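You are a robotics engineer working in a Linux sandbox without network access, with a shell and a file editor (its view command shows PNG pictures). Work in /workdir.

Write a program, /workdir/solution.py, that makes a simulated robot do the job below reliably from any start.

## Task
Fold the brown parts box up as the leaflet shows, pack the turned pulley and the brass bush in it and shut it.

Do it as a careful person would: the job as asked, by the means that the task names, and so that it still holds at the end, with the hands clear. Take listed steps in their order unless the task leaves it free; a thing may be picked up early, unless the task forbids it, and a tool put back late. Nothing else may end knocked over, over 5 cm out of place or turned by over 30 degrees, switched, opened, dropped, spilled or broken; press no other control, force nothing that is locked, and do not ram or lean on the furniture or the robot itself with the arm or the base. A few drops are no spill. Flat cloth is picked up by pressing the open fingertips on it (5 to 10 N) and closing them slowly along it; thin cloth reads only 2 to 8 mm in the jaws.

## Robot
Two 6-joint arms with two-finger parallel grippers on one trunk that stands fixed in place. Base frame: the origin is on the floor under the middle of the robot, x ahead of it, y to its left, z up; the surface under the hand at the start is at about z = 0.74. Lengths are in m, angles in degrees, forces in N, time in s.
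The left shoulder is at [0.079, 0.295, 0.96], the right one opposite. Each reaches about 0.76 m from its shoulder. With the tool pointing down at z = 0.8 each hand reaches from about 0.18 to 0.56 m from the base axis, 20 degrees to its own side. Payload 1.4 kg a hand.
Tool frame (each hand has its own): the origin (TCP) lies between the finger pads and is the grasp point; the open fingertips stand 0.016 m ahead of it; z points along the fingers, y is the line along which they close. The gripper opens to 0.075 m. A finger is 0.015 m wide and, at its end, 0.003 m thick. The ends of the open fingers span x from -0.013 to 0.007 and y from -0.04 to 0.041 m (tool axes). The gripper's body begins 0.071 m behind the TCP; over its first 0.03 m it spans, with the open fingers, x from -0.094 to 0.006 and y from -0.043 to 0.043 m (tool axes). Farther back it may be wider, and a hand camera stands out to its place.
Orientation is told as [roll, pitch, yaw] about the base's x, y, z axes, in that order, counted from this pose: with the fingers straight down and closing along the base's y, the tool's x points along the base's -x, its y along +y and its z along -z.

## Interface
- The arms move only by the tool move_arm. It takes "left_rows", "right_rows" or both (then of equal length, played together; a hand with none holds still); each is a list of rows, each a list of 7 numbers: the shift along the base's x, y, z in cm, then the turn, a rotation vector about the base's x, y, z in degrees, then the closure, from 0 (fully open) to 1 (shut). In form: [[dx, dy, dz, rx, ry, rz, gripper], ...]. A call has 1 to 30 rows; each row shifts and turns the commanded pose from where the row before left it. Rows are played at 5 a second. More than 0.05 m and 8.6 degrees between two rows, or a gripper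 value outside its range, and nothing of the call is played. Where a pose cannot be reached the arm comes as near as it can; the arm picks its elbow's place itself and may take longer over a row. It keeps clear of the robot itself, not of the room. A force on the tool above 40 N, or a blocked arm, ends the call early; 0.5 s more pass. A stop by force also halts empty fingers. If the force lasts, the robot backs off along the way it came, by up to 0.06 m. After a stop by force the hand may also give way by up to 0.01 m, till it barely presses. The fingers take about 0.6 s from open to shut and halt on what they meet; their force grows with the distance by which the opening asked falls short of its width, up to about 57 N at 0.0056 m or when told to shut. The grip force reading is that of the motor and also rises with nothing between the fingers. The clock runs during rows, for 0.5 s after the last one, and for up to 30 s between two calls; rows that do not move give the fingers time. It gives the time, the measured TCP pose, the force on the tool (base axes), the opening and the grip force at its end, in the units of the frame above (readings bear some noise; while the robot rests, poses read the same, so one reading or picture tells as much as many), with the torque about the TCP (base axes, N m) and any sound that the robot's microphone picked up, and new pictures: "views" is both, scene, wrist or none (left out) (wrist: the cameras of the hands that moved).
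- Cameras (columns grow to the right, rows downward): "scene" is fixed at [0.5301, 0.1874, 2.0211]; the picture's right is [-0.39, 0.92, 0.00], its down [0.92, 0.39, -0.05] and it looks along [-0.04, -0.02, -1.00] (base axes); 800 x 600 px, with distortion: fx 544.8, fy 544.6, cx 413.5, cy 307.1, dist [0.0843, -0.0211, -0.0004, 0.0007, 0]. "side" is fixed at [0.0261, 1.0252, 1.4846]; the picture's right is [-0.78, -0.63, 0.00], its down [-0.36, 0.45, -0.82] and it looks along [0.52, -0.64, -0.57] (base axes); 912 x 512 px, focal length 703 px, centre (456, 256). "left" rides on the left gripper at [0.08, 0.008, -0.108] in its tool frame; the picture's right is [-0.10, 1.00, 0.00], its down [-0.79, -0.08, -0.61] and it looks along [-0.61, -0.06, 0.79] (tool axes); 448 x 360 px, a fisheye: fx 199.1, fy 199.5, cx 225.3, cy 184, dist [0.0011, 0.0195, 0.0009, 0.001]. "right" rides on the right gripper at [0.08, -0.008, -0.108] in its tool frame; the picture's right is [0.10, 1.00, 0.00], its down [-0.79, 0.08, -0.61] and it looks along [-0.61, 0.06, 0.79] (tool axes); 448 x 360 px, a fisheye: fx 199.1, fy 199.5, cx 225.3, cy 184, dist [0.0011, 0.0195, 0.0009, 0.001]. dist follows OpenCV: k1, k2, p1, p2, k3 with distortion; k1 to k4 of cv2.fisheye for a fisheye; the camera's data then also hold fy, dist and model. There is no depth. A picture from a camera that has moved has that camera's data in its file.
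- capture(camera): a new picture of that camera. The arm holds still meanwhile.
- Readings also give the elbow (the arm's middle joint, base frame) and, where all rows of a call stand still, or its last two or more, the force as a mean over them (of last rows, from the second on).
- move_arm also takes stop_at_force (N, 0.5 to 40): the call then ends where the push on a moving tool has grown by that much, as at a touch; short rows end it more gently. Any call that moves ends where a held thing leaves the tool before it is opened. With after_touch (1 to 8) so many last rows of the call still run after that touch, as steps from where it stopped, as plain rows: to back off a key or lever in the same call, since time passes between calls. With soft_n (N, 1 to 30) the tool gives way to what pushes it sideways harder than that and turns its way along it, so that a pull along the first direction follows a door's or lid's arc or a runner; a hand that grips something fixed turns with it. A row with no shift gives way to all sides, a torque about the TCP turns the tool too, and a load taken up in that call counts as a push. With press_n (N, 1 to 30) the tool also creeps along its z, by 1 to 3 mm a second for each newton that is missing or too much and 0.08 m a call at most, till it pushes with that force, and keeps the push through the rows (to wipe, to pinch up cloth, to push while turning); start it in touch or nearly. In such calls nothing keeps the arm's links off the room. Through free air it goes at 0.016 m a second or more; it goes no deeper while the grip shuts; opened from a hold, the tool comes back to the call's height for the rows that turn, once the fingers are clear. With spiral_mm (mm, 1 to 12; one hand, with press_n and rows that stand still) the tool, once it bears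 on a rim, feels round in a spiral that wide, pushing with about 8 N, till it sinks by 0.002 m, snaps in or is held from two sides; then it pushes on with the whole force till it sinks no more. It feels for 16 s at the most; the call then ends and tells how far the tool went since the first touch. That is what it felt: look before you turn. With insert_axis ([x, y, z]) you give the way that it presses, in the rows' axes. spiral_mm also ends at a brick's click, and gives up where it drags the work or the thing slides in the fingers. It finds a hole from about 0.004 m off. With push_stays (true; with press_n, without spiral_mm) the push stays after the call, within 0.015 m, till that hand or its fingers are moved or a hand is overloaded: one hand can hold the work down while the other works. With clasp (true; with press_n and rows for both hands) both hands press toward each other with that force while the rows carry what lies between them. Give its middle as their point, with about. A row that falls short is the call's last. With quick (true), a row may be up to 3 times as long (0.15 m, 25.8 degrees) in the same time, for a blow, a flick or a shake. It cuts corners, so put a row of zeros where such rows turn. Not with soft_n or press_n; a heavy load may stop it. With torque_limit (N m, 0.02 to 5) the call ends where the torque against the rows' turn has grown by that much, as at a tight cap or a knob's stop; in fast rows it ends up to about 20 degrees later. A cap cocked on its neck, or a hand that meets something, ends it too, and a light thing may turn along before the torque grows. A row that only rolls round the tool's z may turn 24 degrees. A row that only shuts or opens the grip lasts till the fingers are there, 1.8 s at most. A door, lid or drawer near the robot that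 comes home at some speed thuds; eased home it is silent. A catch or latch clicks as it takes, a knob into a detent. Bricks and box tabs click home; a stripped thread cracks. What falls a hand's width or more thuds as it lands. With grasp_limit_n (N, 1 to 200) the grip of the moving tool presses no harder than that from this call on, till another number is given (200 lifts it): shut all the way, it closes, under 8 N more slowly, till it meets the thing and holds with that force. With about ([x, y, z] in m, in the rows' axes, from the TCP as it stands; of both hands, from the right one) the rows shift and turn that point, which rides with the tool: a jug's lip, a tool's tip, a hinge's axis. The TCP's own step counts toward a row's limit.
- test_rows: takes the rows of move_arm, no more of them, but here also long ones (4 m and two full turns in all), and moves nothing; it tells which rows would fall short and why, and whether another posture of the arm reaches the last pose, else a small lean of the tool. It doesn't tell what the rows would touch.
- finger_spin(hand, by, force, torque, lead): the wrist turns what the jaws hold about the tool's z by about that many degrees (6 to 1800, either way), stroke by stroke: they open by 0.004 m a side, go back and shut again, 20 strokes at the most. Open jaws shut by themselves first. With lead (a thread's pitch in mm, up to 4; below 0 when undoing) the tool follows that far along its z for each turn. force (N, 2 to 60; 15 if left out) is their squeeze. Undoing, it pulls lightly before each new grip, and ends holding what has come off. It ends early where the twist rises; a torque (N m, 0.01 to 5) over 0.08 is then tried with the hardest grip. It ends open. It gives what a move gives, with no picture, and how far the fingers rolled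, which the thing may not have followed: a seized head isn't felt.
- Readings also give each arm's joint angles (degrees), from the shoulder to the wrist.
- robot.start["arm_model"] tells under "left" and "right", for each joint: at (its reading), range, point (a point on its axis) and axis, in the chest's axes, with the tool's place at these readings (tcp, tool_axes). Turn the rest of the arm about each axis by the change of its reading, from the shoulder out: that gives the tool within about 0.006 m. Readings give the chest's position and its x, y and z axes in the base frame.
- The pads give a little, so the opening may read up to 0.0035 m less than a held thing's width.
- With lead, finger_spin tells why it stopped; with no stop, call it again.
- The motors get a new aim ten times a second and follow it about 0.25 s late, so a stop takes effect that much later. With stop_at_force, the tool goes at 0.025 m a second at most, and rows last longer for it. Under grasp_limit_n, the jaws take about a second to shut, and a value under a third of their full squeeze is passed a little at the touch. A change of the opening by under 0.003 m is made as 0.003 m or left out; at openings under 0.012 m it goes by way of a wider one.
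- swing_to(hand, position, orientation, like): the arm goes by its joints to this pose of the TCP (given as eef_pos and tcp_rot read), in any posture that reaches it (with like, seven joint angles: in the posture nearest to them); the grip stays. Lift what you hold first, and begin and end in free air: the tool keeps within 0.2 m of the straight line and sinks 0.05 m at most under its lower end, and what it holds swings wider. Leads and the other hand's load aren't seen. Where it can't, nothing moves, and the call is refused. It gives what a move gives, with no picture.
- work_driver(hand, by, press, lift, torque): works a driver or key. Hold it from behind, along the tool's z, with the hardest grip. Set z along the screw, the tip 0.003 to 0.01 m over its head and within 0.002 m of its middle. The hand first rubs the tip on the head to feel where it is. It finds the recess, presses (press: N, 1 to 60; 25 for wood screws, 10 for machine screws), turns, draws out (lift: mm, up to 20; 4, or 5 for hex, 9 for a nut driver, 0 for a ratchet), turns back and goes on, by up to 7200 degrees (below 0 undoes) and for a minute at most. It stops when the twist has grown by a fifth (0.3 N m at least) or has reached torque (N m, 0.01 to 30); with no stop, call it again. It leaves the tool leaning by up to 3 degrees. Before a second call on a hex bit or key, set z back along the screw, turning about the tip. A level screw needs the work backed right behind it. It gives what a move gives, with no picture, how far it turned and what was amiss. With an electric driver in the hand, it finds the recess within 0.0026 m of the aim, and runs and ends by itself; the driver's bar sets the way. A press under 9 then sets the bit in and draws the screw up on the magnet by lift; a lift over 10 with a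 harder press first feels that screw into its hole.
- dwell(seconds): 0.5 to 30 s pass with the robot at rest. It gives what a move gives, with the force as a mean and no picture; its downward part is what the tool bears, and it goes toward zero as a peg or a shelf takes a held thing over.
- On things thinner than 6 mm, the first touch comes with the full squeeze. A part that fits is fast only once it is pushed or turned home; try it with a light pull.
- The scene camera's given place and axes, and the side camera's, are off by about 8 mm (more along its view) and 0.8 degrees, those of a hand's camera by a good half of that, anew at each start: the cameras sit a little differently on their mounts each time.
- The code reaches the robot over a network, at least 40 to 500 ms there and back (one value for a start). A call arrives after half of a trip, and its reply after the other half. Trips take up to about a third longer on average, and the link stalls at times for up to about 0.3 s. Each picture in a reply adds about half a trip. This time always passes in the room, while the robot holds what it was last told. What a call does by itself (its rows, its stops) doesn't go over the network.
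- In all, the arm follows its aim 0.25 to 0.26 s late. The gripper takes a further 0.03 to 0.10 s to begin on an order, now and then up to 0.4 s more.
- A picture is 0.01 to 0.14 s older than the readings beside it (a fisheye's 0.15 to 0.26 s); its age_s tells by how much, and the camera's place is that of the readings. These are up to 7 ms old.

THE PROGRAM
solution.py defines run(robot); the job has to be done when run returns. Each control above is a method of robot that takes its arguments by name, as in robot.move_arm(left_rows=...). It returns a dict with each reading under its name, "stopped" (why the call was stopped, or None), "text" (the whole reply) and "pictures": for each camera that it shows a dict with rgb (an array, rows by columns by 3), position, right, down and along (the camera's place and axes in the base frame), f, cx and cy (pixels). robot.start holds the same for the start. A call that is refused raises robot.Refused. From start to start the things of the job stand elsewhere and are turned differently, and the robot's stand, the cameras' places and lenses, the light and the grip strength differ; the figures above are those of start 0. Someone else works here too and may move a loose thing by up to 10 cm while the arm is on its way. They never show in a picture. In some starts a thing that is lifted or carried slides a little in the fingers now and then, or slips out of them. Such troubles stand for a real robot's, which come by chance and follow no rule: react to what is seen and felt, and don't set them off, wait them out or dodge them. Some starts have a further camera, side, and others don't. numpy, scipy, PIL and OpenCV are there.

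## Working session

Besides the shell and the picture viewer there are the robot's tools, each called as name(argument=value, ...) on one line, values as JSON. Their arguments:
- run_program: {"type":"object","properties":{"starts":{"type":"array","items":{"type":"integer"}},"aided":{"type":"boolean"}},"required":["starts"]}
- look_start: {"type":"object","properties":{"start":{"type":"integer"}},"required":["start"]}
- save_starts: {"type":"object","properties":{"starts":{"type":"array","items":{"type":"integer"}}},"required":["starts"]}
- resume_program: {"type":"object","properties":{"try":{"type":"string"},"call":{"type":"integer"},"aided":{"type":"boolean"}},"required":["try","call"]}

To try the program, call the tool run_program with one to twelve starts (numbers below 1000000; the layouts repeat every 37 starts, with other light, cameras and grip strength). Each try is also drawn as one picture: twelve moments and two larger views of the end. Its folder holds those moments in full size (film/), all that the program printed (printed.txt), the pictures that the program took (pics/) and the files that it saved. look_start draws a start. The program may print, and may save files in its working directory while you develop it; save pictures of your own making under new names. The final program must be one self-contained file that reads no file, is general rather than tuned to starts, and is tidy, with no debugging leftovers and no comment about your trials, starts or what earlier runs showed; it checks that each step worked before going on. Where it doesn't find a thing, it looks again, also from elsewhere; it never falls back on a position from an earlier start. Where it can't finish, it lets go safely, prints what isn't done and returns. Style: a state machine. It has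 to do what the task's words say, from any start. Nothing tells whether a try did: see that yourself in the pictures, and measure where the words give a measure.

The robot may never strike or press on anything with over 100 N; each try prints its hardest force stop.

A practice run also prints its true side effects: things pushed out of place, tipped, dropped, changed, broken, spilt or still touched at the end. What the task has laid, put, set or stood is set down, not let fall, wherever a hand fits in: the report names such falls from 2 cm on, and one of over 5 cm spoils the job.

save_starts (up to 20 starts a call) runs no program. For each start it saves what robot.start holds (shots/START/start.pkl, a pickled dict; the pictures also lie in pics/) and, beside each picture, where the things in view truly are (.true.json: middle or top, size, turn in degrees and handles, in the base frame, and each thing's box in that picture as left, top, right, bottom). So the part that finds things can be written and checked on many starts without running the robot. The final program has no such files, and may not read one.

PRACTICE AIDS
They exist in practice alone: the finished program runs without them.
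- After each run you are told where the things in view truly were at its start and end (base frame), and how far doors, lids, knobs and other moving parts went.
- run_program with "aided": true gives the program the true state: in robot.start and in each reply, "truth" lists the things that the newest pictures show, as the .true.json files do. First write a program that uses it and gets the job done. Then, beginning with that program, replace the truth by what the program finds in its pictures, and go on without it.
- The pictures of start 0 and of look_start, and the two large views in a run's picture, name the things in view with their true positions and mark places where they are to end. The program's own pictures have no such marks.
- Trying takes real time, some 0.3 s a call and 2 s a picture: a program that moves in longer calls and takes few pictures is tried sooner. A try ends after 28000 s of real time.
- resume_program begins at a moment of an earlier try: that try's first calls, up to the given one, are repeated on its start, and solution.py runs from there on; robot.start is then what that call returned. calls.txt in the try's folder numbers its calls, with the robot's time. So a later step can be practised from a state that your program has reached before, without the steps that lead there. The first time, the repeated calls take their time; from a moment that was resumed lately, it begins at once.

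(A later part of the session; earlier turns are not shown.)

```bash
cd /workdir; cat src/d_track.py; sed -n 1,206p src/a_base.py
```

```text
class Tracker:
    """Where the box is and how it is folded. The flat blank also serves to calibrate the arms."""

    LOOSE = np.array([20., 20, 5])
    NEARBY = grid(span(132, 12), span(132, 12), span(30, 5))
    CLOSE = grid(span(8, 4), span(8, 4), span(3, 1.5))
    ANYWHERE = grid(np.arange(200, 640, 20), np.arange(-260, 420, 20), np.arange(-180, 180, 8))

    def __init__(self, arms):
        self.arms, self.place, self.angles = arms, None, dict.fromkeys(NAMES, 0)
        self.spread = np.diag(np.r_[Arm.ERROR_SPREAD, Arm.ERROR_SPREAD, self.LOOSE] ** 2)
        self.anchor, self.lessons, self.foreign = None, Counter(), .08

    def search(self, views):
        """The likeliest places of the box on the whole table, each turned another way."""
        guess = vec(400, 100, -90) if self.place is None else self.place
        scores = sum(np.maximum(match_places(view, self.ANYWHERE, guess, self.angles), -.2) for view in views)
        places = []
        for place in self.ANYWHERE[np.argsort(-scores)[:2000]]:
            if all(abs(wrap(place[2] - known[2])) > 30 for known in places):
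                places.append(place)
        return places[:3]

    def predict(self, arm, place):
        """The hand camera in the box frame, how it changes with the unknowns, and its scatter between views."""
        def camera(x):
            return in_box_frame(place + x[-3:], arm.camera(arm.joints, arm.backlash, arm.errors + x[:-3]))

        count = len(arm.errors)
        first = HANDS.index(arm.hand) * count
        now, H = camera(np.zeros(count + 3)), np.zeros((6, len(self.spread)))
        for column, nudge in zip([*range(first, first + count), -3, -2, -1], .01 * np.eye(count + 3)):
            H[:, column] = camera_change(now, camera(nudge)) / .01
        joints = H[:, first:first + 6]
        return now, H, joints @ joints.T * .06 ** 2 + np.diag([.3] * 3 + [.05] * 3) ** 2

    def likeliest(self, view, place, guesses):
        """The guess at the hinges whose outline covers the most card and the least table, and its score."""
        scores = [Outline(view, in_box_frame(place, view.camera), {**self.angles, **guess}).support()
                  - 1.5 * sum(abs(angle - self.angles[name]) for name, angle in guess.items()) for guess in guesses]
        return guesses[np.argmax(scores)], max(scores)

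    def roughly(self, view, guesses):
        """The likeliest place and guess, sought from the expected hinges and from the expected place."""
        found = []
        for guess in {}, self.likeliest(view, self.place, guesses)[0]:
            place = self.place
            for offsets in self.NEARBY, self.CLOSE:
                scores = match_places(view, place + offsets, place, {**self.angles, **guess})
                place = place + offsets[np.argmax(scores - 1e-4 * distance(offsets, 0))]
            found.append((place, *self.likeliest(view, place, guesses)))
            if not guesses[0]:
                break
        return max(found, key=lambda entry: entry[2])[:2]

    def locate(self, view, guesses=({},), calibrate=False):
        """Updates the place, and the hinges for which angles are guessed. False if the box doesn't show."""
        arm, (place, guess) = view.arm, self.roughly(view, guesses)
        camera, H, scatter = self.predict(arm, place)
        angles = {**self.angles, **guess}
        spread = H[:, :-3] @ self.spread[:-3, :-3] @ H[:, :-3].T + H[:, -3:] * self.LOOSE ** 2 @ H[:, -3:].T + scatter
        doubts = {**{name: 2 for name, angle in angles.items() if angle > 15}, **dict.fromkeys(guess, 8)}
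        fit = fit_edges(view, camera, spread, angles, doubts, (16, 12, 8, 5, 3, 3) if calibrate else (8, 6, 4, 3, 3))
        if fit.matched < 40 or fit.conflict > self.foreign or fit.spill > .15:
            return False
        self.place = place + self.LOOSE ** 2 * (H[:, -3:].T @ np.linalg.solve(spread, fit.change))
        self.angles.update({name: fit.angles[name] for name in guess})
        if not calibrate:
            self.anchor = None
        elif fit.matched > 90:
            self.learn(arm, (camera[0] + fit.change[:3], camera[1] @ rotation(fit.change[3:])), fit.spread[:6, :6])
        return True

    def learn(self, arm, seen, seen_spread):
        """A Kalman step on both arms' errors and the place where the blank has been lying."""
        for moved in self.anchor is None, True:
            if moved:
                self.anchor = self.place
                self.spread[-3:], self.spread[:, -3:] = 0, 0
                self.spread[-3:, -3:] = np.diag(self.LOOSE ** 2)
            camera, H, scatter = self.predict(arm, self.anchor)
            surprise, S = camera_change(camera, seen), H @ self.spread @ H.T + scatter + seen_spread
            if surprise @ np.linalg.solve(S, surprise) < 45:
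                gain = self.spread @ H.T @ np.linalg.inv(S)
                self.spread -= gain @ S @ gain.T
                change = gain @ surprise
                for hand, part in zip(HANDS, np.split(change[:-3], 2)):
                    self.arms[hand].errors += part
                self.place = self.anchor = self.anchor + change[-3:]
                self.lessons[arm.hand] += 1
                return

    def points(self):
        return placed(self.place, card_points(self.angles))


def between(ranges, step=4):
    """Guesses for hinges, from their lowest and highest angles."""
    choices = [range(low, high + 1, step) for low, high in ranges.values()]
    return [dict(zip(ranges, angles)) for angles in product(*choices)]


def camera_change(before, after):
    return np.r_[after[0] - before[0], turn_of(before[1].T @ after[1])]


# ---------------------------------------------------------------- the parts and the room

Part = namedtuple('Part', 'name height grip width flange bore rings chroma slot')
PARTS = (Part('pulley', 17, 4, 54.5, 54.5, 3, (8, 12), (-.12, .09), vec(-36, 3)),
         Part('bush', 18, 8.5, 37, 46.5, 7, (15, 17), (.17, 1), vec(30, 3)))
PACKING_TILT = 15


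def find_part(view, part, middle, reach, allowed):
    """Looks for the part's dark bore in a ring of its metal. Gives its place and how clearly it shows."""
    def metal_at(radius, angle):
        return np.roll(metal, (round(radius * cos(angle) / cell), round(radius * sin(angle) / cell)), (0, 1))

    cell, offsets = 1.5, span(reach + 24, 1.5)
    points = grid(offsets, offsets, [0]) + vec(*middle[:2], part.height)
    colours = sample(view.rgb, view.project(points)).reshape(len(offsets), len(offsets), 3)
    colours = cv2.GaussianBlur(colours, (0, 0), .8)
    light = colours.mean(2)
    metal = light * ((chroma(colours) > part.chroma[0]) & (chroma(colours) < part.chroma[1]))
    rays = [np.max([metal_at(radius, angle) for radius in part.rings], 0) for angle in range(0, 360, 20)]
    ring = np.percentile(rays, (0, 50), 0).reshape(2, -1)
    bore = cv2.GaussianBlur(light, (0, 0), part.bore / cell / 2).ravel()
    clarity = np.sqrt(np.maximum((ring - bore) / (ring + .1), 0).prod(0))
    clarity *= (abs(points - vec(*middle[:2]))[:, :2].max(1) <= reach) & allowed(points)
    best = np.argmax(clarity)
    darkness = np.maximum(ring[0, best] - light.ravel(), 0) * (norm(points - points[best]) < 2 * part.bore) + 1e-9
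    return (darkness @ points / darkness.sum()) * (1, 1, 0), clarity[best]


class Room:
    """A map of the table: how far its top goes and where the leaflet stands."""

    CELL, CORNER, SHAPE = 10, np.array([100, -750]), (80, 165)
    STAND, LEAFLET_HEIGHT = (210, 96), 270

    def __init__(self):
        self.cells = np.c_[grid(*map(np.arange, self.SHAPE)) * self.CELL + self.CORNER, np.zeros(np.prod(self.SHAPE))]
        self.inside, self.apart = np.full(self.SHAPE, 100.), np.full(self.SHAPE, 500.)

    def draw(self, views, box_place):
        def disc(mm):
            return cv2.getStructuringElement(cv2.MORPH_ELLIPSE, (mm // self.CELL,) * 2)

        bare, paper = np.zeros((2,) + self.SHAPE, np.uint8)
        for view in views:
            colours = sample(view.rgb, view.project(self.cells[:, None] + grid(span(3, 3), span(3, 3), [0])))
            light, green = colours.mean(2), colours[..., 1] / (colours.sum(2) + .01) - 1 / 3
            grey = (abs(chroma(colours).mean(1)) < .03) & (abs(green.mean(1)) < .015) & (np.ptp(light, axis=1) < .2)
            grey &= (light.mean(1) > .62) & (light.mean(1) < 1.3)
            bare += cv2.morphologyEx(grey.reshape(self.SHAPE).astype(np.uint8), cv2.MORPH_OPEN, disc(50))
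            paper += ((light.max(1) > 1.05) & (chroma(colours).min(1) < .1) & ~grey).reshape(self.SHAPE)
        card = on_blank(BLANK, (self.cells - vec(*box_place[:2])) @ about_z(box_place[2])).reshape(self.SHAPE) >= 0
        pieces = ndimage.label(bare | cv2.dilate(card.astype(np.uint8), disc(90)))[0]
        sightings = bare * (pieces == np.bincount(pieces[card]).argmax()) + 2 * card
        top = cv2.fillConvexPoly(np.zeros(self.SHAPE, np.uint8), cv2.convexHull(np.argwhere(sightings)[:, ::-1]), 1)
        self.inside = ndimage.distance_transform_edt(np.pad(top, 1))[1:-1, 1:-1] * self.CELL
        hidden = (sightings < np.maximum(2, paper)) & (cv2.dilate(paper, disc(70)) > 0) & ~card
        pieces, count = ndimage.label(cv2.morphologyEx(np.uint8(hidden), cv2.MORPH_OPEN, disc(70)) & top)
        sizes = ndimage.sum(paper > 0, pieces, range(1, count + 1))
        if count and max(sizes) * self.CELL ** 2 > 80 * 80:
            leaflet = cv2.dilate(np.uint8(pieces == 1 + np.argmax(sizes)), disc(50)) & hidden
            self.apart = ndimage.distance_transform_edt((leaflet == 0) & ~self.under_stand(leaflet)) * self.CELL

    def under_stand(self, leaflet):
        """The cells under the leaflet's stand, whose pale foot may pass for bare table. Its place follows from
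        the front edge and the near end of what it hides."""
        def fit(yaw):
            places = self.cells[leaflet.ravel() > 0] + yaw * Z
            inside, outside = (self.lookup(leaflet, placed(places, rim + way * outward)).mean(1) for way in (-9, 9))
            scores = inside - 2 * outside
            return scores.max(), tuple(places[np.argmax(scores)])

        leaflet, (length, depth) = np.pad(leaflet[1:-1, 1:-1], 1), self.STAND
        front, end = grid(span(length - 10, 20), [-depth], [0]), grid([length], span(depth - 6, 12), [0])
        rim, outward = np.vstack([front, end]), np.array([-Y] * len(front) + [X] * len(end))
        x, y, yaw = max(map(fit, range(-120, -30, 2)))[1]
        return (abs((self.cells - vec(x, y)) @ about_z(yaw))[:, :2] < self.STAND).all(1).reshape(self.SHAPE)

    def lookup(self, cells, points):
        index = np.rint((points[..., :2] - self.CORNER) / self.CELL).astype(int)
        return cells[np.clip(index[..., 0], 0, self.SHAPE[0] - 1), np.clip(index[..., 1], 0, self.SHAPE[1] - 1)]

    def on_table(self, points):
        """How far points are from the table's edges."""
        return self.lookup(self.inside, points)

    def from_leaflet(self, points):
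        """How far points are from the leaflet, which leans away from the robot."""
        above = np.maximum(points[..., 2] - self.LEAFLET_HEIGHT, 0)
        return np.hypot(self.lookup(self.apart, points - .2 * (points[..., 2] - above)[..., None] * X), above)

    def gap(self, balls):
        return (self.from_leaflet(balls) - RADII).min(-1)


"""Fold the brown parts box, pack the pulley and the bush in it and shut it.

Lengths are in mm, angles in degrees and forces in N. "World" is the robot's base frame with z counted from the
table top. The box frame lies in the middle of the box's bottom: X across it, Y toward the lid, Z up.
"""
from collections import Counter, namedtuple
from contextlib import suppress
from copy import copy
from functools import partial
from itertools import product

import cv2
import numpy as np
from scipy import ndimage
from scipy.spatial import cKDTree

HANDS = ('left', 'right')
TABLE_TOP = np.array([0, 0, 740.])
X, Y, Z = np.eye(3)


class Setback(Exception):
    """A step did not work out and may be tried again."""


class NoWay(Setback):
    """A hand cannot get to a pose."""


# ---------------------------------------------------------------- geometry

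def vec(x, y, z=0.):
    return np.array([x, y, z], float)


def sin(degrees):
    return np.sin(np.radians(degrees))


def cos(degrees):
    return np.cos(np.radians(degrees))


def atan2(y, x):
    return np.degrees(np.arctan2(y, x))


def wrap(degrees):
    return (degrees + 180) % 360 - 180


def norm(v):
    return np.sqrt(np.sum(np.square(v), -1))


def dot(a, b):
    return np.sum(a * b, -1)


def cross(a, b):
    return a[..., [1, 2, 0]] * b[..., [2, 0, 1]] - a[..., [2, 0, 1]] * b[..., [1, 2, 0]]


def rotation(turn):
    """The matrix of a rotation vector."""
    return cv2.Rodrigues(np.radians(turn))[0]


def turn_of(R):
    """The rotation vector of a matrix."""
    w = vec(R[2, 1] - R[1, 2], R[0, 2] - R[2, 0], R[1, 0] - R[0, 1]) / 2
    size = norm(w)
    if size < 1e-3:
        return np.degrees(w if np.trace(R) > 0 else cv2.Rodrigues(R)[0].ravel())
    return w / size * atan2(size, (np.trace(R) - 1) / 2)


def about_z(yaw):
    c, s = cos(yaw), sin(yaw)
    return np.stack([c, -s, 0 * c, s, c, 0 * c, 0 * c, 0 * c, 0 * c + 1], -1).reshape(np.shape(yaw) + (3, 3))


def nearest_rotation(M):
    u, _, v = np.linalg.svd(np.array(M, float))
    return u @ v


def placed(places, points):
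    """Where points (n, 3) of the box frame are when the box is at places (..., 3), each x, y and yaw."""
    places = np.asarray(places)
    return points @ about_z(places[..., 2]).swapaxes(-1, -2) + (places * (1, 1, 0))[..., None, :]


def distance(places, goal):
    """How far places are from a goal, with a degree counted as 2.5 mm."""
    offset = places - goal
    return np.hypot(norm(offset[..., :2]), 2.5 * wrap(offset[..., 2]))


def way_between(start, end, count):
    return start + np.linspace(0, 1, count)[:, None] * vec(*(end - start)[:2], wrap(end[2] - start[2]))


def grid(*axes):
    return np.stack(np.meshgrid(*axes, indexing='ij'), -1).reshape(-1, len(axes)).astype(float)


def span(half, step):
    return np.arange(-half, half + step / 2, step)


def sweep(start, end, step):
    """Even values from start to end that lie no more than a step apart."""
    return np.linspace(start, end, int(abs(end - start) / step) + 2)


def other(hand):
    return HANDS[hand == 'left']


# ---------------------------------------------------------------- the box

CARD = 3.
Panel = namedtuple('Panel', 'parent hinge out outline')


def die_cut():
    """The panels of the flat blank: parent, middle of the hinge, direction away from it and outline."""
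    def whole(half):
        return half + [(-x, y) for x, y in half[::-1]]

    panels = {
        'bottom': (None, (0, 0), (0, 1), whole([(91.5, -61.5), (91.5, 61.5)])),
        'front wall': ('bottom', (0, -61.5), (0, -1), whole([(93, -61.5), (93, -119.6)])),
        'wall top': ('front wall', (0, -119.6), (0, -1), whole([(89, -119.6), (89, -126.4)])),
        'inner wall': ('wall top', (0, -126.4), (0, -1), whole([
            (88.7, -126.4), (86, -183.6), (68, -183.6), (66, -187), (35, -187), (33, -183.6)])),
        'back wall': ('bottom', (0, 61.5), (0, 1), whole([(93, 61.5), (93, 119.6)])),
        'lid': ('back wall', (0, 119.6), (0, 1), whole([(87, 119.6), (87, 232.5)])),
        'flap': ('lid', (0, 232.5), (0, 1), whole([(82, 232.5), (70.5, 282.5)]))}
    ear = np.array([(94.7, 58.3), (147.7, 58.3), (147.7, 99.5), (137.6, 118.5), (94.7, 118.5)])
    side = np.array([(91.5, -58.3), (149.7, -58.3), (149.7, 58.3), (91.5, 58.3)])
    wing = np.array([(87, 125.2), (97.4, 128.1), (108.8, 135.7), (121, 151.3), (131.1, 169.4), (136.8, 183.5),
                     (136.8, 207), (87, 226.2)])
    for name, sx in zip(HANDS, (-1, 1)):
        panels[name + ' side'] = 'bottom', (91.5 * sx, 0), (sx, 0), side * (sx, 1)
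        panels[name + ' wing'] = 'lid', (87 * sx, 191), (sx, 0), wing * (sx, 1)
        for end, sy in ('front', -1), ('back', 1):
            panels[f'{name} {end} ear'] = name + ' side', (121 * sx, 58.3 * sy), (0, sy), ear * (sx, sy)
    return {name: Panel(parent, vec(*hinge, CARD / 2), vec(*out), np.array(outline, float))
            for name, (parent, hinge, out, outline) in panels.items()}


PANELS = die_cut()
NAMES = list(PANELS)
BLANK_CORNER = np.array([-200, -240])
BLANK_MIDDLE = vec(0, 45)


def draw_blank():
    """A map of the flat blank with 1 mm cells that holds each panel's number, or -1."""
    cells = np.full((580, 400), -1, np.int32)
    for number, panel in enumerate(PANELS.values()):
        cv2.fillPoly(cells, [np.rint(panel.outline - BLANK_CORNER).astype(np.int32)], number)
    return cells


BLANK = draw_blank()


def on_blank(cells, points):
    """What a map of the flat blank holds at these points."""
    column, row = np.moveaxis(np.rint(points[..., :2] - BLANK_CORNER).astype(int), -1, 0)
    return cells[np.clip(row, 0, len(cells) - 1), np.clip(column, 0, cells.shape[1] - 1)]


def panel_frame(name, angles):
    """The rotation and shift that take a panel from the flat blank to its folded place."""
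    R, shift = np.eye(3), np.zeros(3)
    while name != 'bottom':
        panel = PANELS[name]
        if angles.get(name):
            fold = rotation(cross(panel.out, Z) * angles[name])
            R, shift = fold @ R, fold @ (shift - panel.hinge) + panel.hinge
        name = panel.parent
    return R, shift


def folded(name, points, angles):
    """Where points of a panel, given on the flat blank, are with the hinges at these angles."""
    R, shift = panel_frame(name, angles)
    return np.asarray(points, float) @ R.T + shift


def card_points(angles, step=20):
    """Points spread over the whole card."""
    flat = grid(np.linspace(-146, 146, 300 // step + 1), np.linspace(-182, 280, 470 // step + 1), [CARD / 2])
    owner = on_blank(BLANK, flat)
    return np.vstack([folded(name, flat[owner == number], angles) for number, name in enumerate(NAMES)])


def springs_back_to(held):
    """The angle at which a crease stays after it was held at a larger one."""
    return max(0., .65 * (held - 11.4))
```

```bash
cd /workdir; cat w/sv.py; cat src/c_view.py; grep -h "lw[0-9]* |\|rw[0-9]* |\|fl[0-9][0-9] .*| T" runs/137_start*/out.txt | grep locate | sed 's/.*err \[[^]]*\]//' 
```

```text
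"""show a saved view with the fitted and the true outline: sv.py run/vNNN [scale]"""
import sys,os; sys.path.insert(0,'/workdir/w'); os.chdir('/workdir')
from dbg import *
import glob
def find(p):
    r,v=p.split('/'); r,_,s=r.partition('_'); return glob.glob('/workdir/runs/%03d_start%s/v%03d.pkl'%(int(r),s or '*',int(v)))[0]
def relocate(d):
    t=Tracker({h:d['arm'] for h in HANDS}); t.place=d['place']; t.angles=dict(d['angles']); t.spread=d['spread'].copy()
    ok=t.locate(d['view'],d['guesses']); return t,ok
if __name__=='__main__':
    ims=[]
    for p in sys.argv[1:]:
        d=load_view(find(p)); v=d['view']; S=2
        im=cv2.resize(np.clip(v.rgb*150,0,255).astype(np.uint8)[...,::-1],None,fx=S,fy=S,interpolation=cv2.INTER_CUBIC)
        if d['kind']=='box':
            fits=[]; fe=prog.fit_edges
            def f(view,camera,*a): r=fe(view,camera,*a); fits.append((camera,r)); return r
            prog.fit_edges=f; t,ok=relocate(d); prog.fit_edges=fe
            cam,r=fits[-1]; cam=(cam[0]+r.change[:3],cam[1]@rotation(r.change[3:]))
            print(p,ok,r.matched,'%.2f'%r.conflict,fmt(t.place),fmt(r.angles),'| T',fmt(true_angles(d['truth'])) if d['truth'] else '','cam',fmt(cam[0]))
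            o=Outline(v,cam,r.angles); us=o.contour()[0]
            for px,u in zip(o.pixels,us): cv2.circle(im,tuple(np.rint((px+.5)*S-.5).astype(int)),1,(0,255,0) if u else (255,0,0),-1)
        ims.append(im)
    n=min(len(ims),3 if len(ims)!=4 else 2); ims+=[ims[0]*0]*(-len(ims)%n); im=np.vstack([np.hstack(ims[k:k+n]) for k in range(0,len(ims),n)]); s=min(1,1800/im.shape[1]); cv2.imwrite('/tmp/v.png',cv2.resize(im,None,fx=s,fy=s,interpolation=cv2.INTER_AREA))
# ---------------------------------------------------------------- pictures

class View:
    """A picture, balanced so that the table top is grey of brightness 1, and where it was taken from."""

    BROWN, DARK = .125, .55
    AHEAD = grid(np.arange(200, 720, 8), np.arange(-380, 560, 8), [0])

    def __init__(self, picture, arm=None, table=AHEAD):
        self.lens, self.arm = picture, copy(arm)
        self.fisheye = picture.get('model') == 'fisheye'
        self.camera = stated_camera(picture)
        self.refresh()
        self.rgb = picture['rgb'].astype(np.float32)
        self.rgb /= self.white(table, arm.table_colours if arm else [])
        self.light = self.rgb.mean(2)
        self.chroma = chroma(self.rgb)
        self.brown = (self.chroma > self.BROWN) & (self.light > .2)
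        self.votes = np.where(self.brown, 1, np.where(self.light > self.DARK, -1, 0)).astype(np.float32)

    def refresh(self):
        """Takes a hand camera's pose from its arm's latest calibration."""
        if self.arm:
            self.camera = self.arm.camera(self.arm.joints, self.arm.backlash)
        return self

    def white(self, table, earlier):
        """The table's colour in this picture, or in the camera's earlier ones where little of it shows."""
        earlier.append(self.table_colour(table))
        usual = np.median(earlier, 0)
        change = np.log(earlier[-1] / usual)
        return earlier[-1] if len(earlier) < 3 or (np.ptp(change) < .07 and abs(change.mean()) < .3) else usual

    def table_colour(self, table):
        pixels = self.project(table)
        colours = sample(self.rgb, pixels)
        beyond_fingers = pixels[:, 1] < self.lens['cy'] - 25 if self.fisheye else True
        lit = colours.mean(1) > 25
        colours = colours[lit & beyond_fingers if np.sum(lit & beyond_fingers) > 200 else lit]
        if len(colours) < 30:
            return np.full(3, 110, np.float32)
        colours = colours[chroma(colours) < np.percentile(chroma(colours), 15) + .05]
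        level = np.log(colours.mean(1))
        steps = np.linspace(*np.percentile(level, [30, 95]), 20)
        usual = steps[np.argmax((abs(level - steps[:, None]) < .15).sum(1))]
        return np.median(colours[abs(level - usual) < .15], 0)

    def project(self, points, camera=None):
        position, R = camera or self.camera
        x, y, z = np.moveaxis((points - position) @ R, -1, 0)
        k = self.lens.get('dist')
        if self.fisheye:
            r = np.hypot(x, y) + 1e-9
            angle = np.arctan2(r, z)
            a2 = angle * angle
            scale = angle * (1 + a2 * (k[0] + a2 * (k[1] + a2 * (k[2] + a2 * k[3])))) / r
            u, v = x * scale, y * scale
        else:
            u, v = x / np.maximum(z, 1), y / np.maximum(z, 1)
            if k is not None:
                r2 = np.minimum(u * u + v * v, 1.5)
                scale = 1 + r2 * (k[0] + r2 * (k[1] + r2 * k[4]))
                u, v = (u * scale + 2 * k[2] * u * v + k[3] * (r2 + 2 * u * u),
                        v * scale + 2 * k[3] * u * v + k[2] * (r2 + 2 * v * v))
        f = self.lens['f']
        return np.clip(np.stack([f * u + self.lens['cx'], self.lens.get('fy', f) * v + self.lens['cy']], -1), -3e3, 3e3)


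def chroma(rgb):
    return (rgb[..., 0] - rgb[..., 2]) / (rgb.sum(-1) + .05)


def sample(image, pixels):
    """What an image holds at these pixels; 0 outside it."""
    flat = pixels.reshape(-1, 2).astype(np.float32)
    padded = np.pad(flat, ((0, -len(flat) % 1024), (0, 0))).reshape(-1, 1024, 2)
    values = cv2.remap(image, padded, None, cv2.INTER_LINEAR).reshape((-1,) + image.shape[2:])
    return values[:len(flat)].reshape(pixels.shape[:-1] + image.shape[2:])


# ---------------------------------------------------------------- finding the box in a picture

def rim_of_blank():
    """Points along the outline of each panel, with the outward direction (none at corners) and the panel."""
    rows = []
    for number, panel in enumerate(PANELS.values()):
        following = np.roll(panel.outline, -1, 0)
        sense = np.sign(np.sum(panel.outline[:, 0] * following[:, 1] - panel.outline[:, 1] * following[:, 0]))
        for a, b in zip(panel.outline, following):
            out = cross(vec(*(b - a)), Z) * sense / norm(b - a)
            count = max(1, round(norm(b - a) / 5))
            rows += [[*(a + (b - a) * k / count), CARD / 2, *(out * (k > 0)), number] for k in range(count)]
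    rows = np.array(rows)
    return rows[:, :3], rows[:, 3:6], rows[:, 6].astype(int)


RIM, RIM_OUT, RIM_PANEL = rim_of_blank()


class Outline:
    """How the box looks from a camera given in the box frame."""

    def __init__(self, view, camera, angles):
        frames = [panel_frame(name, angles) for name in NAMES]
        R, shift = (np.array(part)[RIM_PANEL] for part in zip(*frames))
        middle, self.face = dot(R, RIM[:, None]) + shift, R[..., 2]
        self.points = middle + self.face * np.sign(dot(camera[0] - middle, self.face))[:, None] * CARD / 2
        self.out = dot(R, RIM_OUT[:, None])
        self.view, self.camera = view, camera
        self.pixels = view.project(self.points, camera)

    def shadow(self):
        """The pixels that the card covers."""
        mask = np.zeros(self.view.light.shape, np.uint8)
        for number in range(len(NAMES)):
            cv2.fillPoly(mask, [np.rint(self.pixels[RIM_PANEL == number] * 16).astype(np.int32)], 255, shift=4)
        return mask

    def contour(self):
        """Which points lie on the card's outer contour, and the contour's normals in the picture."""
        along = self.view.project(self.points + cross(self.out, self.face), self.camera) - self.pixels
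        normal = along[:, ::-1] * (1, -1) / (norm(along)[:, None] + 1e-9)
        outward = dot(self.view.project(self.points + self.out, self.camera) - self.pixels, normal)
        normal *= np.sign(outward)[:, None]
        beyond = sample(self.shadow(), self.pixels[:, None] + normal[:, None] * np.array([[1.6], [3], [6]]))
        return (abs(outward) > .12) & (beyond.max(1) < 128), normal

    def support(self):
        return float(self.view.votes[self.shadow() > 0].sum())

    def conflict(self):
        """The share of the covered pixels that show something other than card."""
        votes = self.view.votes[cv2.erode(self.shadow(), np.ones((3, 3))) > 0]
        return np.sum(votes < 0) / (np.sum(votes != 0) + 1)

    def spill(self):
        """The share of the contour beyond which the picture still shows card."""
        usable, normal = self.contour()
        votes = sample(self.view.votes, self.pixels[:, None] + normal[:, None] * np.array([[3], [6]]))[usable].min(1)
        return np.sum(votes > .5) / (np.sum(abs(votes) > .5) + 1)


def in_box_frame(place, camera):
    R = about_z(place[2])
    return (camera[0] - vec(*place[:2])) @ R, R.T @ camera[1]


def match_places(view, places, guess, angles):
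    """How well the picture agrees with the box being at each of these places."""
    outline = Outline(view, in_box_frame(guess, view.camera), angles)
    ring = (outline.points + 14 * outline.out)[outline.contour()[0]][::3]
    card = card_points(angles, 28)
    points, wanted = np.vstack([card, ring]), np.r_[np.ones(len(card)), -np.ones(len(ring))].astype(np.float32)
    scores = []
    for some in np.array_split(places, len(places) // 2000 + 1):
        votes = sample(view.votes, view.project(placed(some, points))) * wanted
        scores.append(np.where(votes < 0, 2.5 * votes, votes).sum(1))
    return np.concatenate(scores) / len(points)


def find_edges(view, pixels, normal, reach):
    """Where the brown ends along each normal, within reach, and whether that is a clear edge."""
    offsets = np.arange(-reach - 4, reach + 4.1, .5)
    beside = normal[:, None, None, ::-1] * (1, -1) * np.array([[-1.5], [0], [1.5]])
    colours = sample(view.rgb, pixels[:, None, None] + offsets[:, None, None] * normal[:, None, None] + beside).mean(2)
    light, warmth, brown = colours.mean(2), colours[..., 0] - colours[..., 2], chroma(colours) > view.BROWN

    def at(profile, shift):
        return profile[:, 8 + shift:len(offsets) - 8 + shift]

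    inner = at(light, -5)
    drop = (at(warmth, -2) - at(warmth, 2)) / (inner + .05)
    drop *= at(brown, -4) & at(brown, -7) & ~at(brown, 8) & (at(light, 8) > .45) & (inner > .2)
    best = np.argmax(drop, 1)
    rows, peak = np.arange(len(best)), np.clip(best, 1, drop.shape[1] - 2)
    before, top, after = drop[rows, peak - 1], drop[rows, peak], drop[rows, peak + 1]
    finer = np.clip((before - after) / np.minimum(before + after - 2 * top, -1e-6), -1, 1) / 4
    return offsets[8 + peak] + finer, (top > .15) & (best == peak)


Fit = namedtuple('Fit', 'change spread angles matched conflict spill')


def fit_edges(view, camera, camera_spread, angles, doubts, reaches):
    """Corrects the camera's pose in the box frame and the doubted hinge angles till the edges match."""
    def outline_at(x):
        return Outline(view, (camera[0] + x[:3], camera[1] @ rotation(x[3:6])), angles_at(x))

    def angles_at(x):
        return {**angles, **{name: angles.get(name, 0) + change for name, change in zip(doubts, x[6:])}}

    x = np.zeros(6 + len(doubts))
    prior = np.diag(np.r_[np.zeros(6), [doubt ** -2. for doubt in doubts.values()]])
    prior[:6, :6] = np.linalg.inv(camera_spread)
    for reach in reaches:
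        outline = outline_at(x)
        usable, normal = outline.contour()
        miss, clear = find_edges(view, outline.pixels, normal, reach)
        used = usable & clear
        if used.sum() < 25:
            return Fit(x[:6], camera_spread, angles, 0, 1, 1)
        miss = miss[used]
        J = np.stack([dot(outline_at(x + nudge).pixels - outline.pixels, normal)[used] / .05
                      for nudge in .05 * np.eye(len(x))], 1)
        change = np.zeros(len(x))
        for _ in range(6):
            left = miss - J @ change
            scale = max(.5, 1.5 * np.median(abs(left)))
            weighted = J.T / (4 * (scale ** 2 + left ** 2))
            information = weighted @ J + prior
            change = np.linalg.solve(information, weighted @ miss - prior @ x)
        x = x + change
    outline, matched = outline_at(x), np.sum(abs(left) < 1)
    return Fit(x[:6], np.linalg.inv(information), angles_at(x), matched, outline.conflict(), outline.spill())


 | bw35 rw88 | T fl-8 bw36 rw93
 | fl-8 bw38 lw56 | T fl-8 bw37 lw56
 | fl-9 bw39 lw96 | T fl-10 bw39 lw93
 | fl85 bw40 | T fl58 bw40
 | l55 fl60 | T l55 fl58
 | bw89 l88 fl88 | T bw88 l92 fl88
 | fl-13 bw39 rw91 | T fl-9 bw39 rw94
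 | fl-9 bw40 lw56 | T fl-9 bw40 lw55
 | fl-13 bw40 lw87 | T fl-10 bw41 lw92
 | fl56 bw37 | T fl60 bw38
 | bw36 l2 fl58 | T bw38 fl60
 | l57 fl59 | T l57 fl60
 | bw88 l96 fl88 | T bw88 l92 fl88
 | fl-12 bw39 rw90 | T fl-8 bw40 rw93
 | fl-9 bw38 lw56 | T fl-8 bw38 lw56
 | fl-10 bw39 lw96 | T fl-10 bw39 lw92
 | fl48 bw38 | T fl59 bw39
 | bw33 l8 fl52 | T bw39 fl59
 | l57 fl54 | T l56 fl59
 | bw88 l88 fl88 | T bw88 l92 fl88
 | fl-6 bw39 rw89 | T fl-8 bw40 rw93
 | fl-9 bw40 lw56 | T fl-9 bw39 lw56
 | fl-10 bw40 lw96 | T fl-10 bw40 lw93
 | fl59 bw40 | T fl59 bw40
 | bw36 l6 fl55 | T bw40 fl59
 | l55 fl60 | T l54 fl59
 | bw88 l87 fl88 | T bw88 l91 fl88
 | fl-13 bw39 rw90 | T fl-9 bw40 rw94
 | fl-10 bw37 lw24 | T fl-9 bw37 lw56
 | fl-6 bw30 lw75 | T fl-8 bw27 lw56
 | bw30 lw96 | T bw27 lw93
 | fl57 bw29 | T fl58 bw27
 | bw27 l6 fl56 | T bw27 l5 fl58
 | l57 fl57 | T l56 fl57
 | bw88 l88 fl88 | T bw88 l92 fl88
 | fl-8 bw40 rw89 | T fl-8 bw40 rw93
 | fl-9 bw39 lw24 | T fl-8 bw39 lw55
 | fl-4 bw34 lw56 | T fl-8 bw31 lw56
 | fl-7 bw33 lw96 | T fl-10 bw32 lw93
 | fl72 bw32 | T fl57 bw31
 | bw30 l6 fl55 | T bw31 l4 fl57
 | l56 fl58 | T l56 fl57
 | bw88 l88 fl88 | T bw88 l92 fl88
 | fl-2 bw39 rw90 | T fl-8 bw39 rw93
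 | fl-9 bw39 lw56 | T fl-8 bw39 lw56
 | fl-12 bw39 lw96 | T fl-10 bw39 lw93
 | fl93 bw38 | T fl59 bw39
 | bw38 fl87 | T bw39 fl59
 | l56 fl59 | T l55 fl59
 | bw89 l88 fl88 | T bw88 l92 fl88
 | fl-10 bw38 rw90 | T fl-8 bw40 rw93
 | fl-10 bw40 lw56 | T fl-9 bw39 lw56
 | fl-10 bw39 lw96 | T fl-10 bw38 lw92
 | fl56 bw38 | T fl59 bw39
 | bw39 fl57 | T bw38 fl59
 | l53 fl60 | T l54 fl59
 | bw88 l88 fl88 | T bw88 l93 fl87
```

```bash
cd /workdir; python3 w/sv.py 137_3933/90 137_3935/88 137_3935/103 137_3933/80
```

```text
137_3933/90 True 168 0.00 [429.2 -61.4 -7.7] fw88 wt82 iw98 bw37 fl-10 ls88 lw24 lfe88 lbe85 rs87 rw90 rfe79 rbe85 | T ls90 rs90 lbe88 rbe88 fw90 wt81 iw98 bw37 fl-9 lw56 rw94 cam [-78.0 166.0 298.3]
137_3935/88 True 164 0.01 [427.0 -60.5 -9.1] fw90 wt82 iw98 bw39 fl-9 ls87 lw24 lfe80 lbe85 rs89 rw89 rfe79 rbe84 | T ls90 rs90 lbe87 rbe87 fw90 wt80 iw99 bw39 fl-8 lw55 rw93 cam [-78.1 160.7 297.6]
137_3935/103 True 139 0.01 [358.0 -62.3 -0.1] fw90 wt82 iw98 bw32 fl72 ls87 lw96 lfe80 lbe85 rs88 rw88 rfe79 rbe84 | T rs90 rfe90 lbe88 rbe87 fw90 wt84 iw95 bw31 l4 fl57 lw93 rw92 cam [-33.2 181.8 299.1]
137_3933/80 False 38 0.05 [356.2 -57.7 1.4] fw90 wt82 iw98 bw43 ls86 lfe88 lbe85 rs86 rfe80 rbe85 | T ls90 rs90 lfe90 rfe90 lbe88 rbe88 fw90 wt80 iw99 bw42 cam [91.2 -78.8 248.9]
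```

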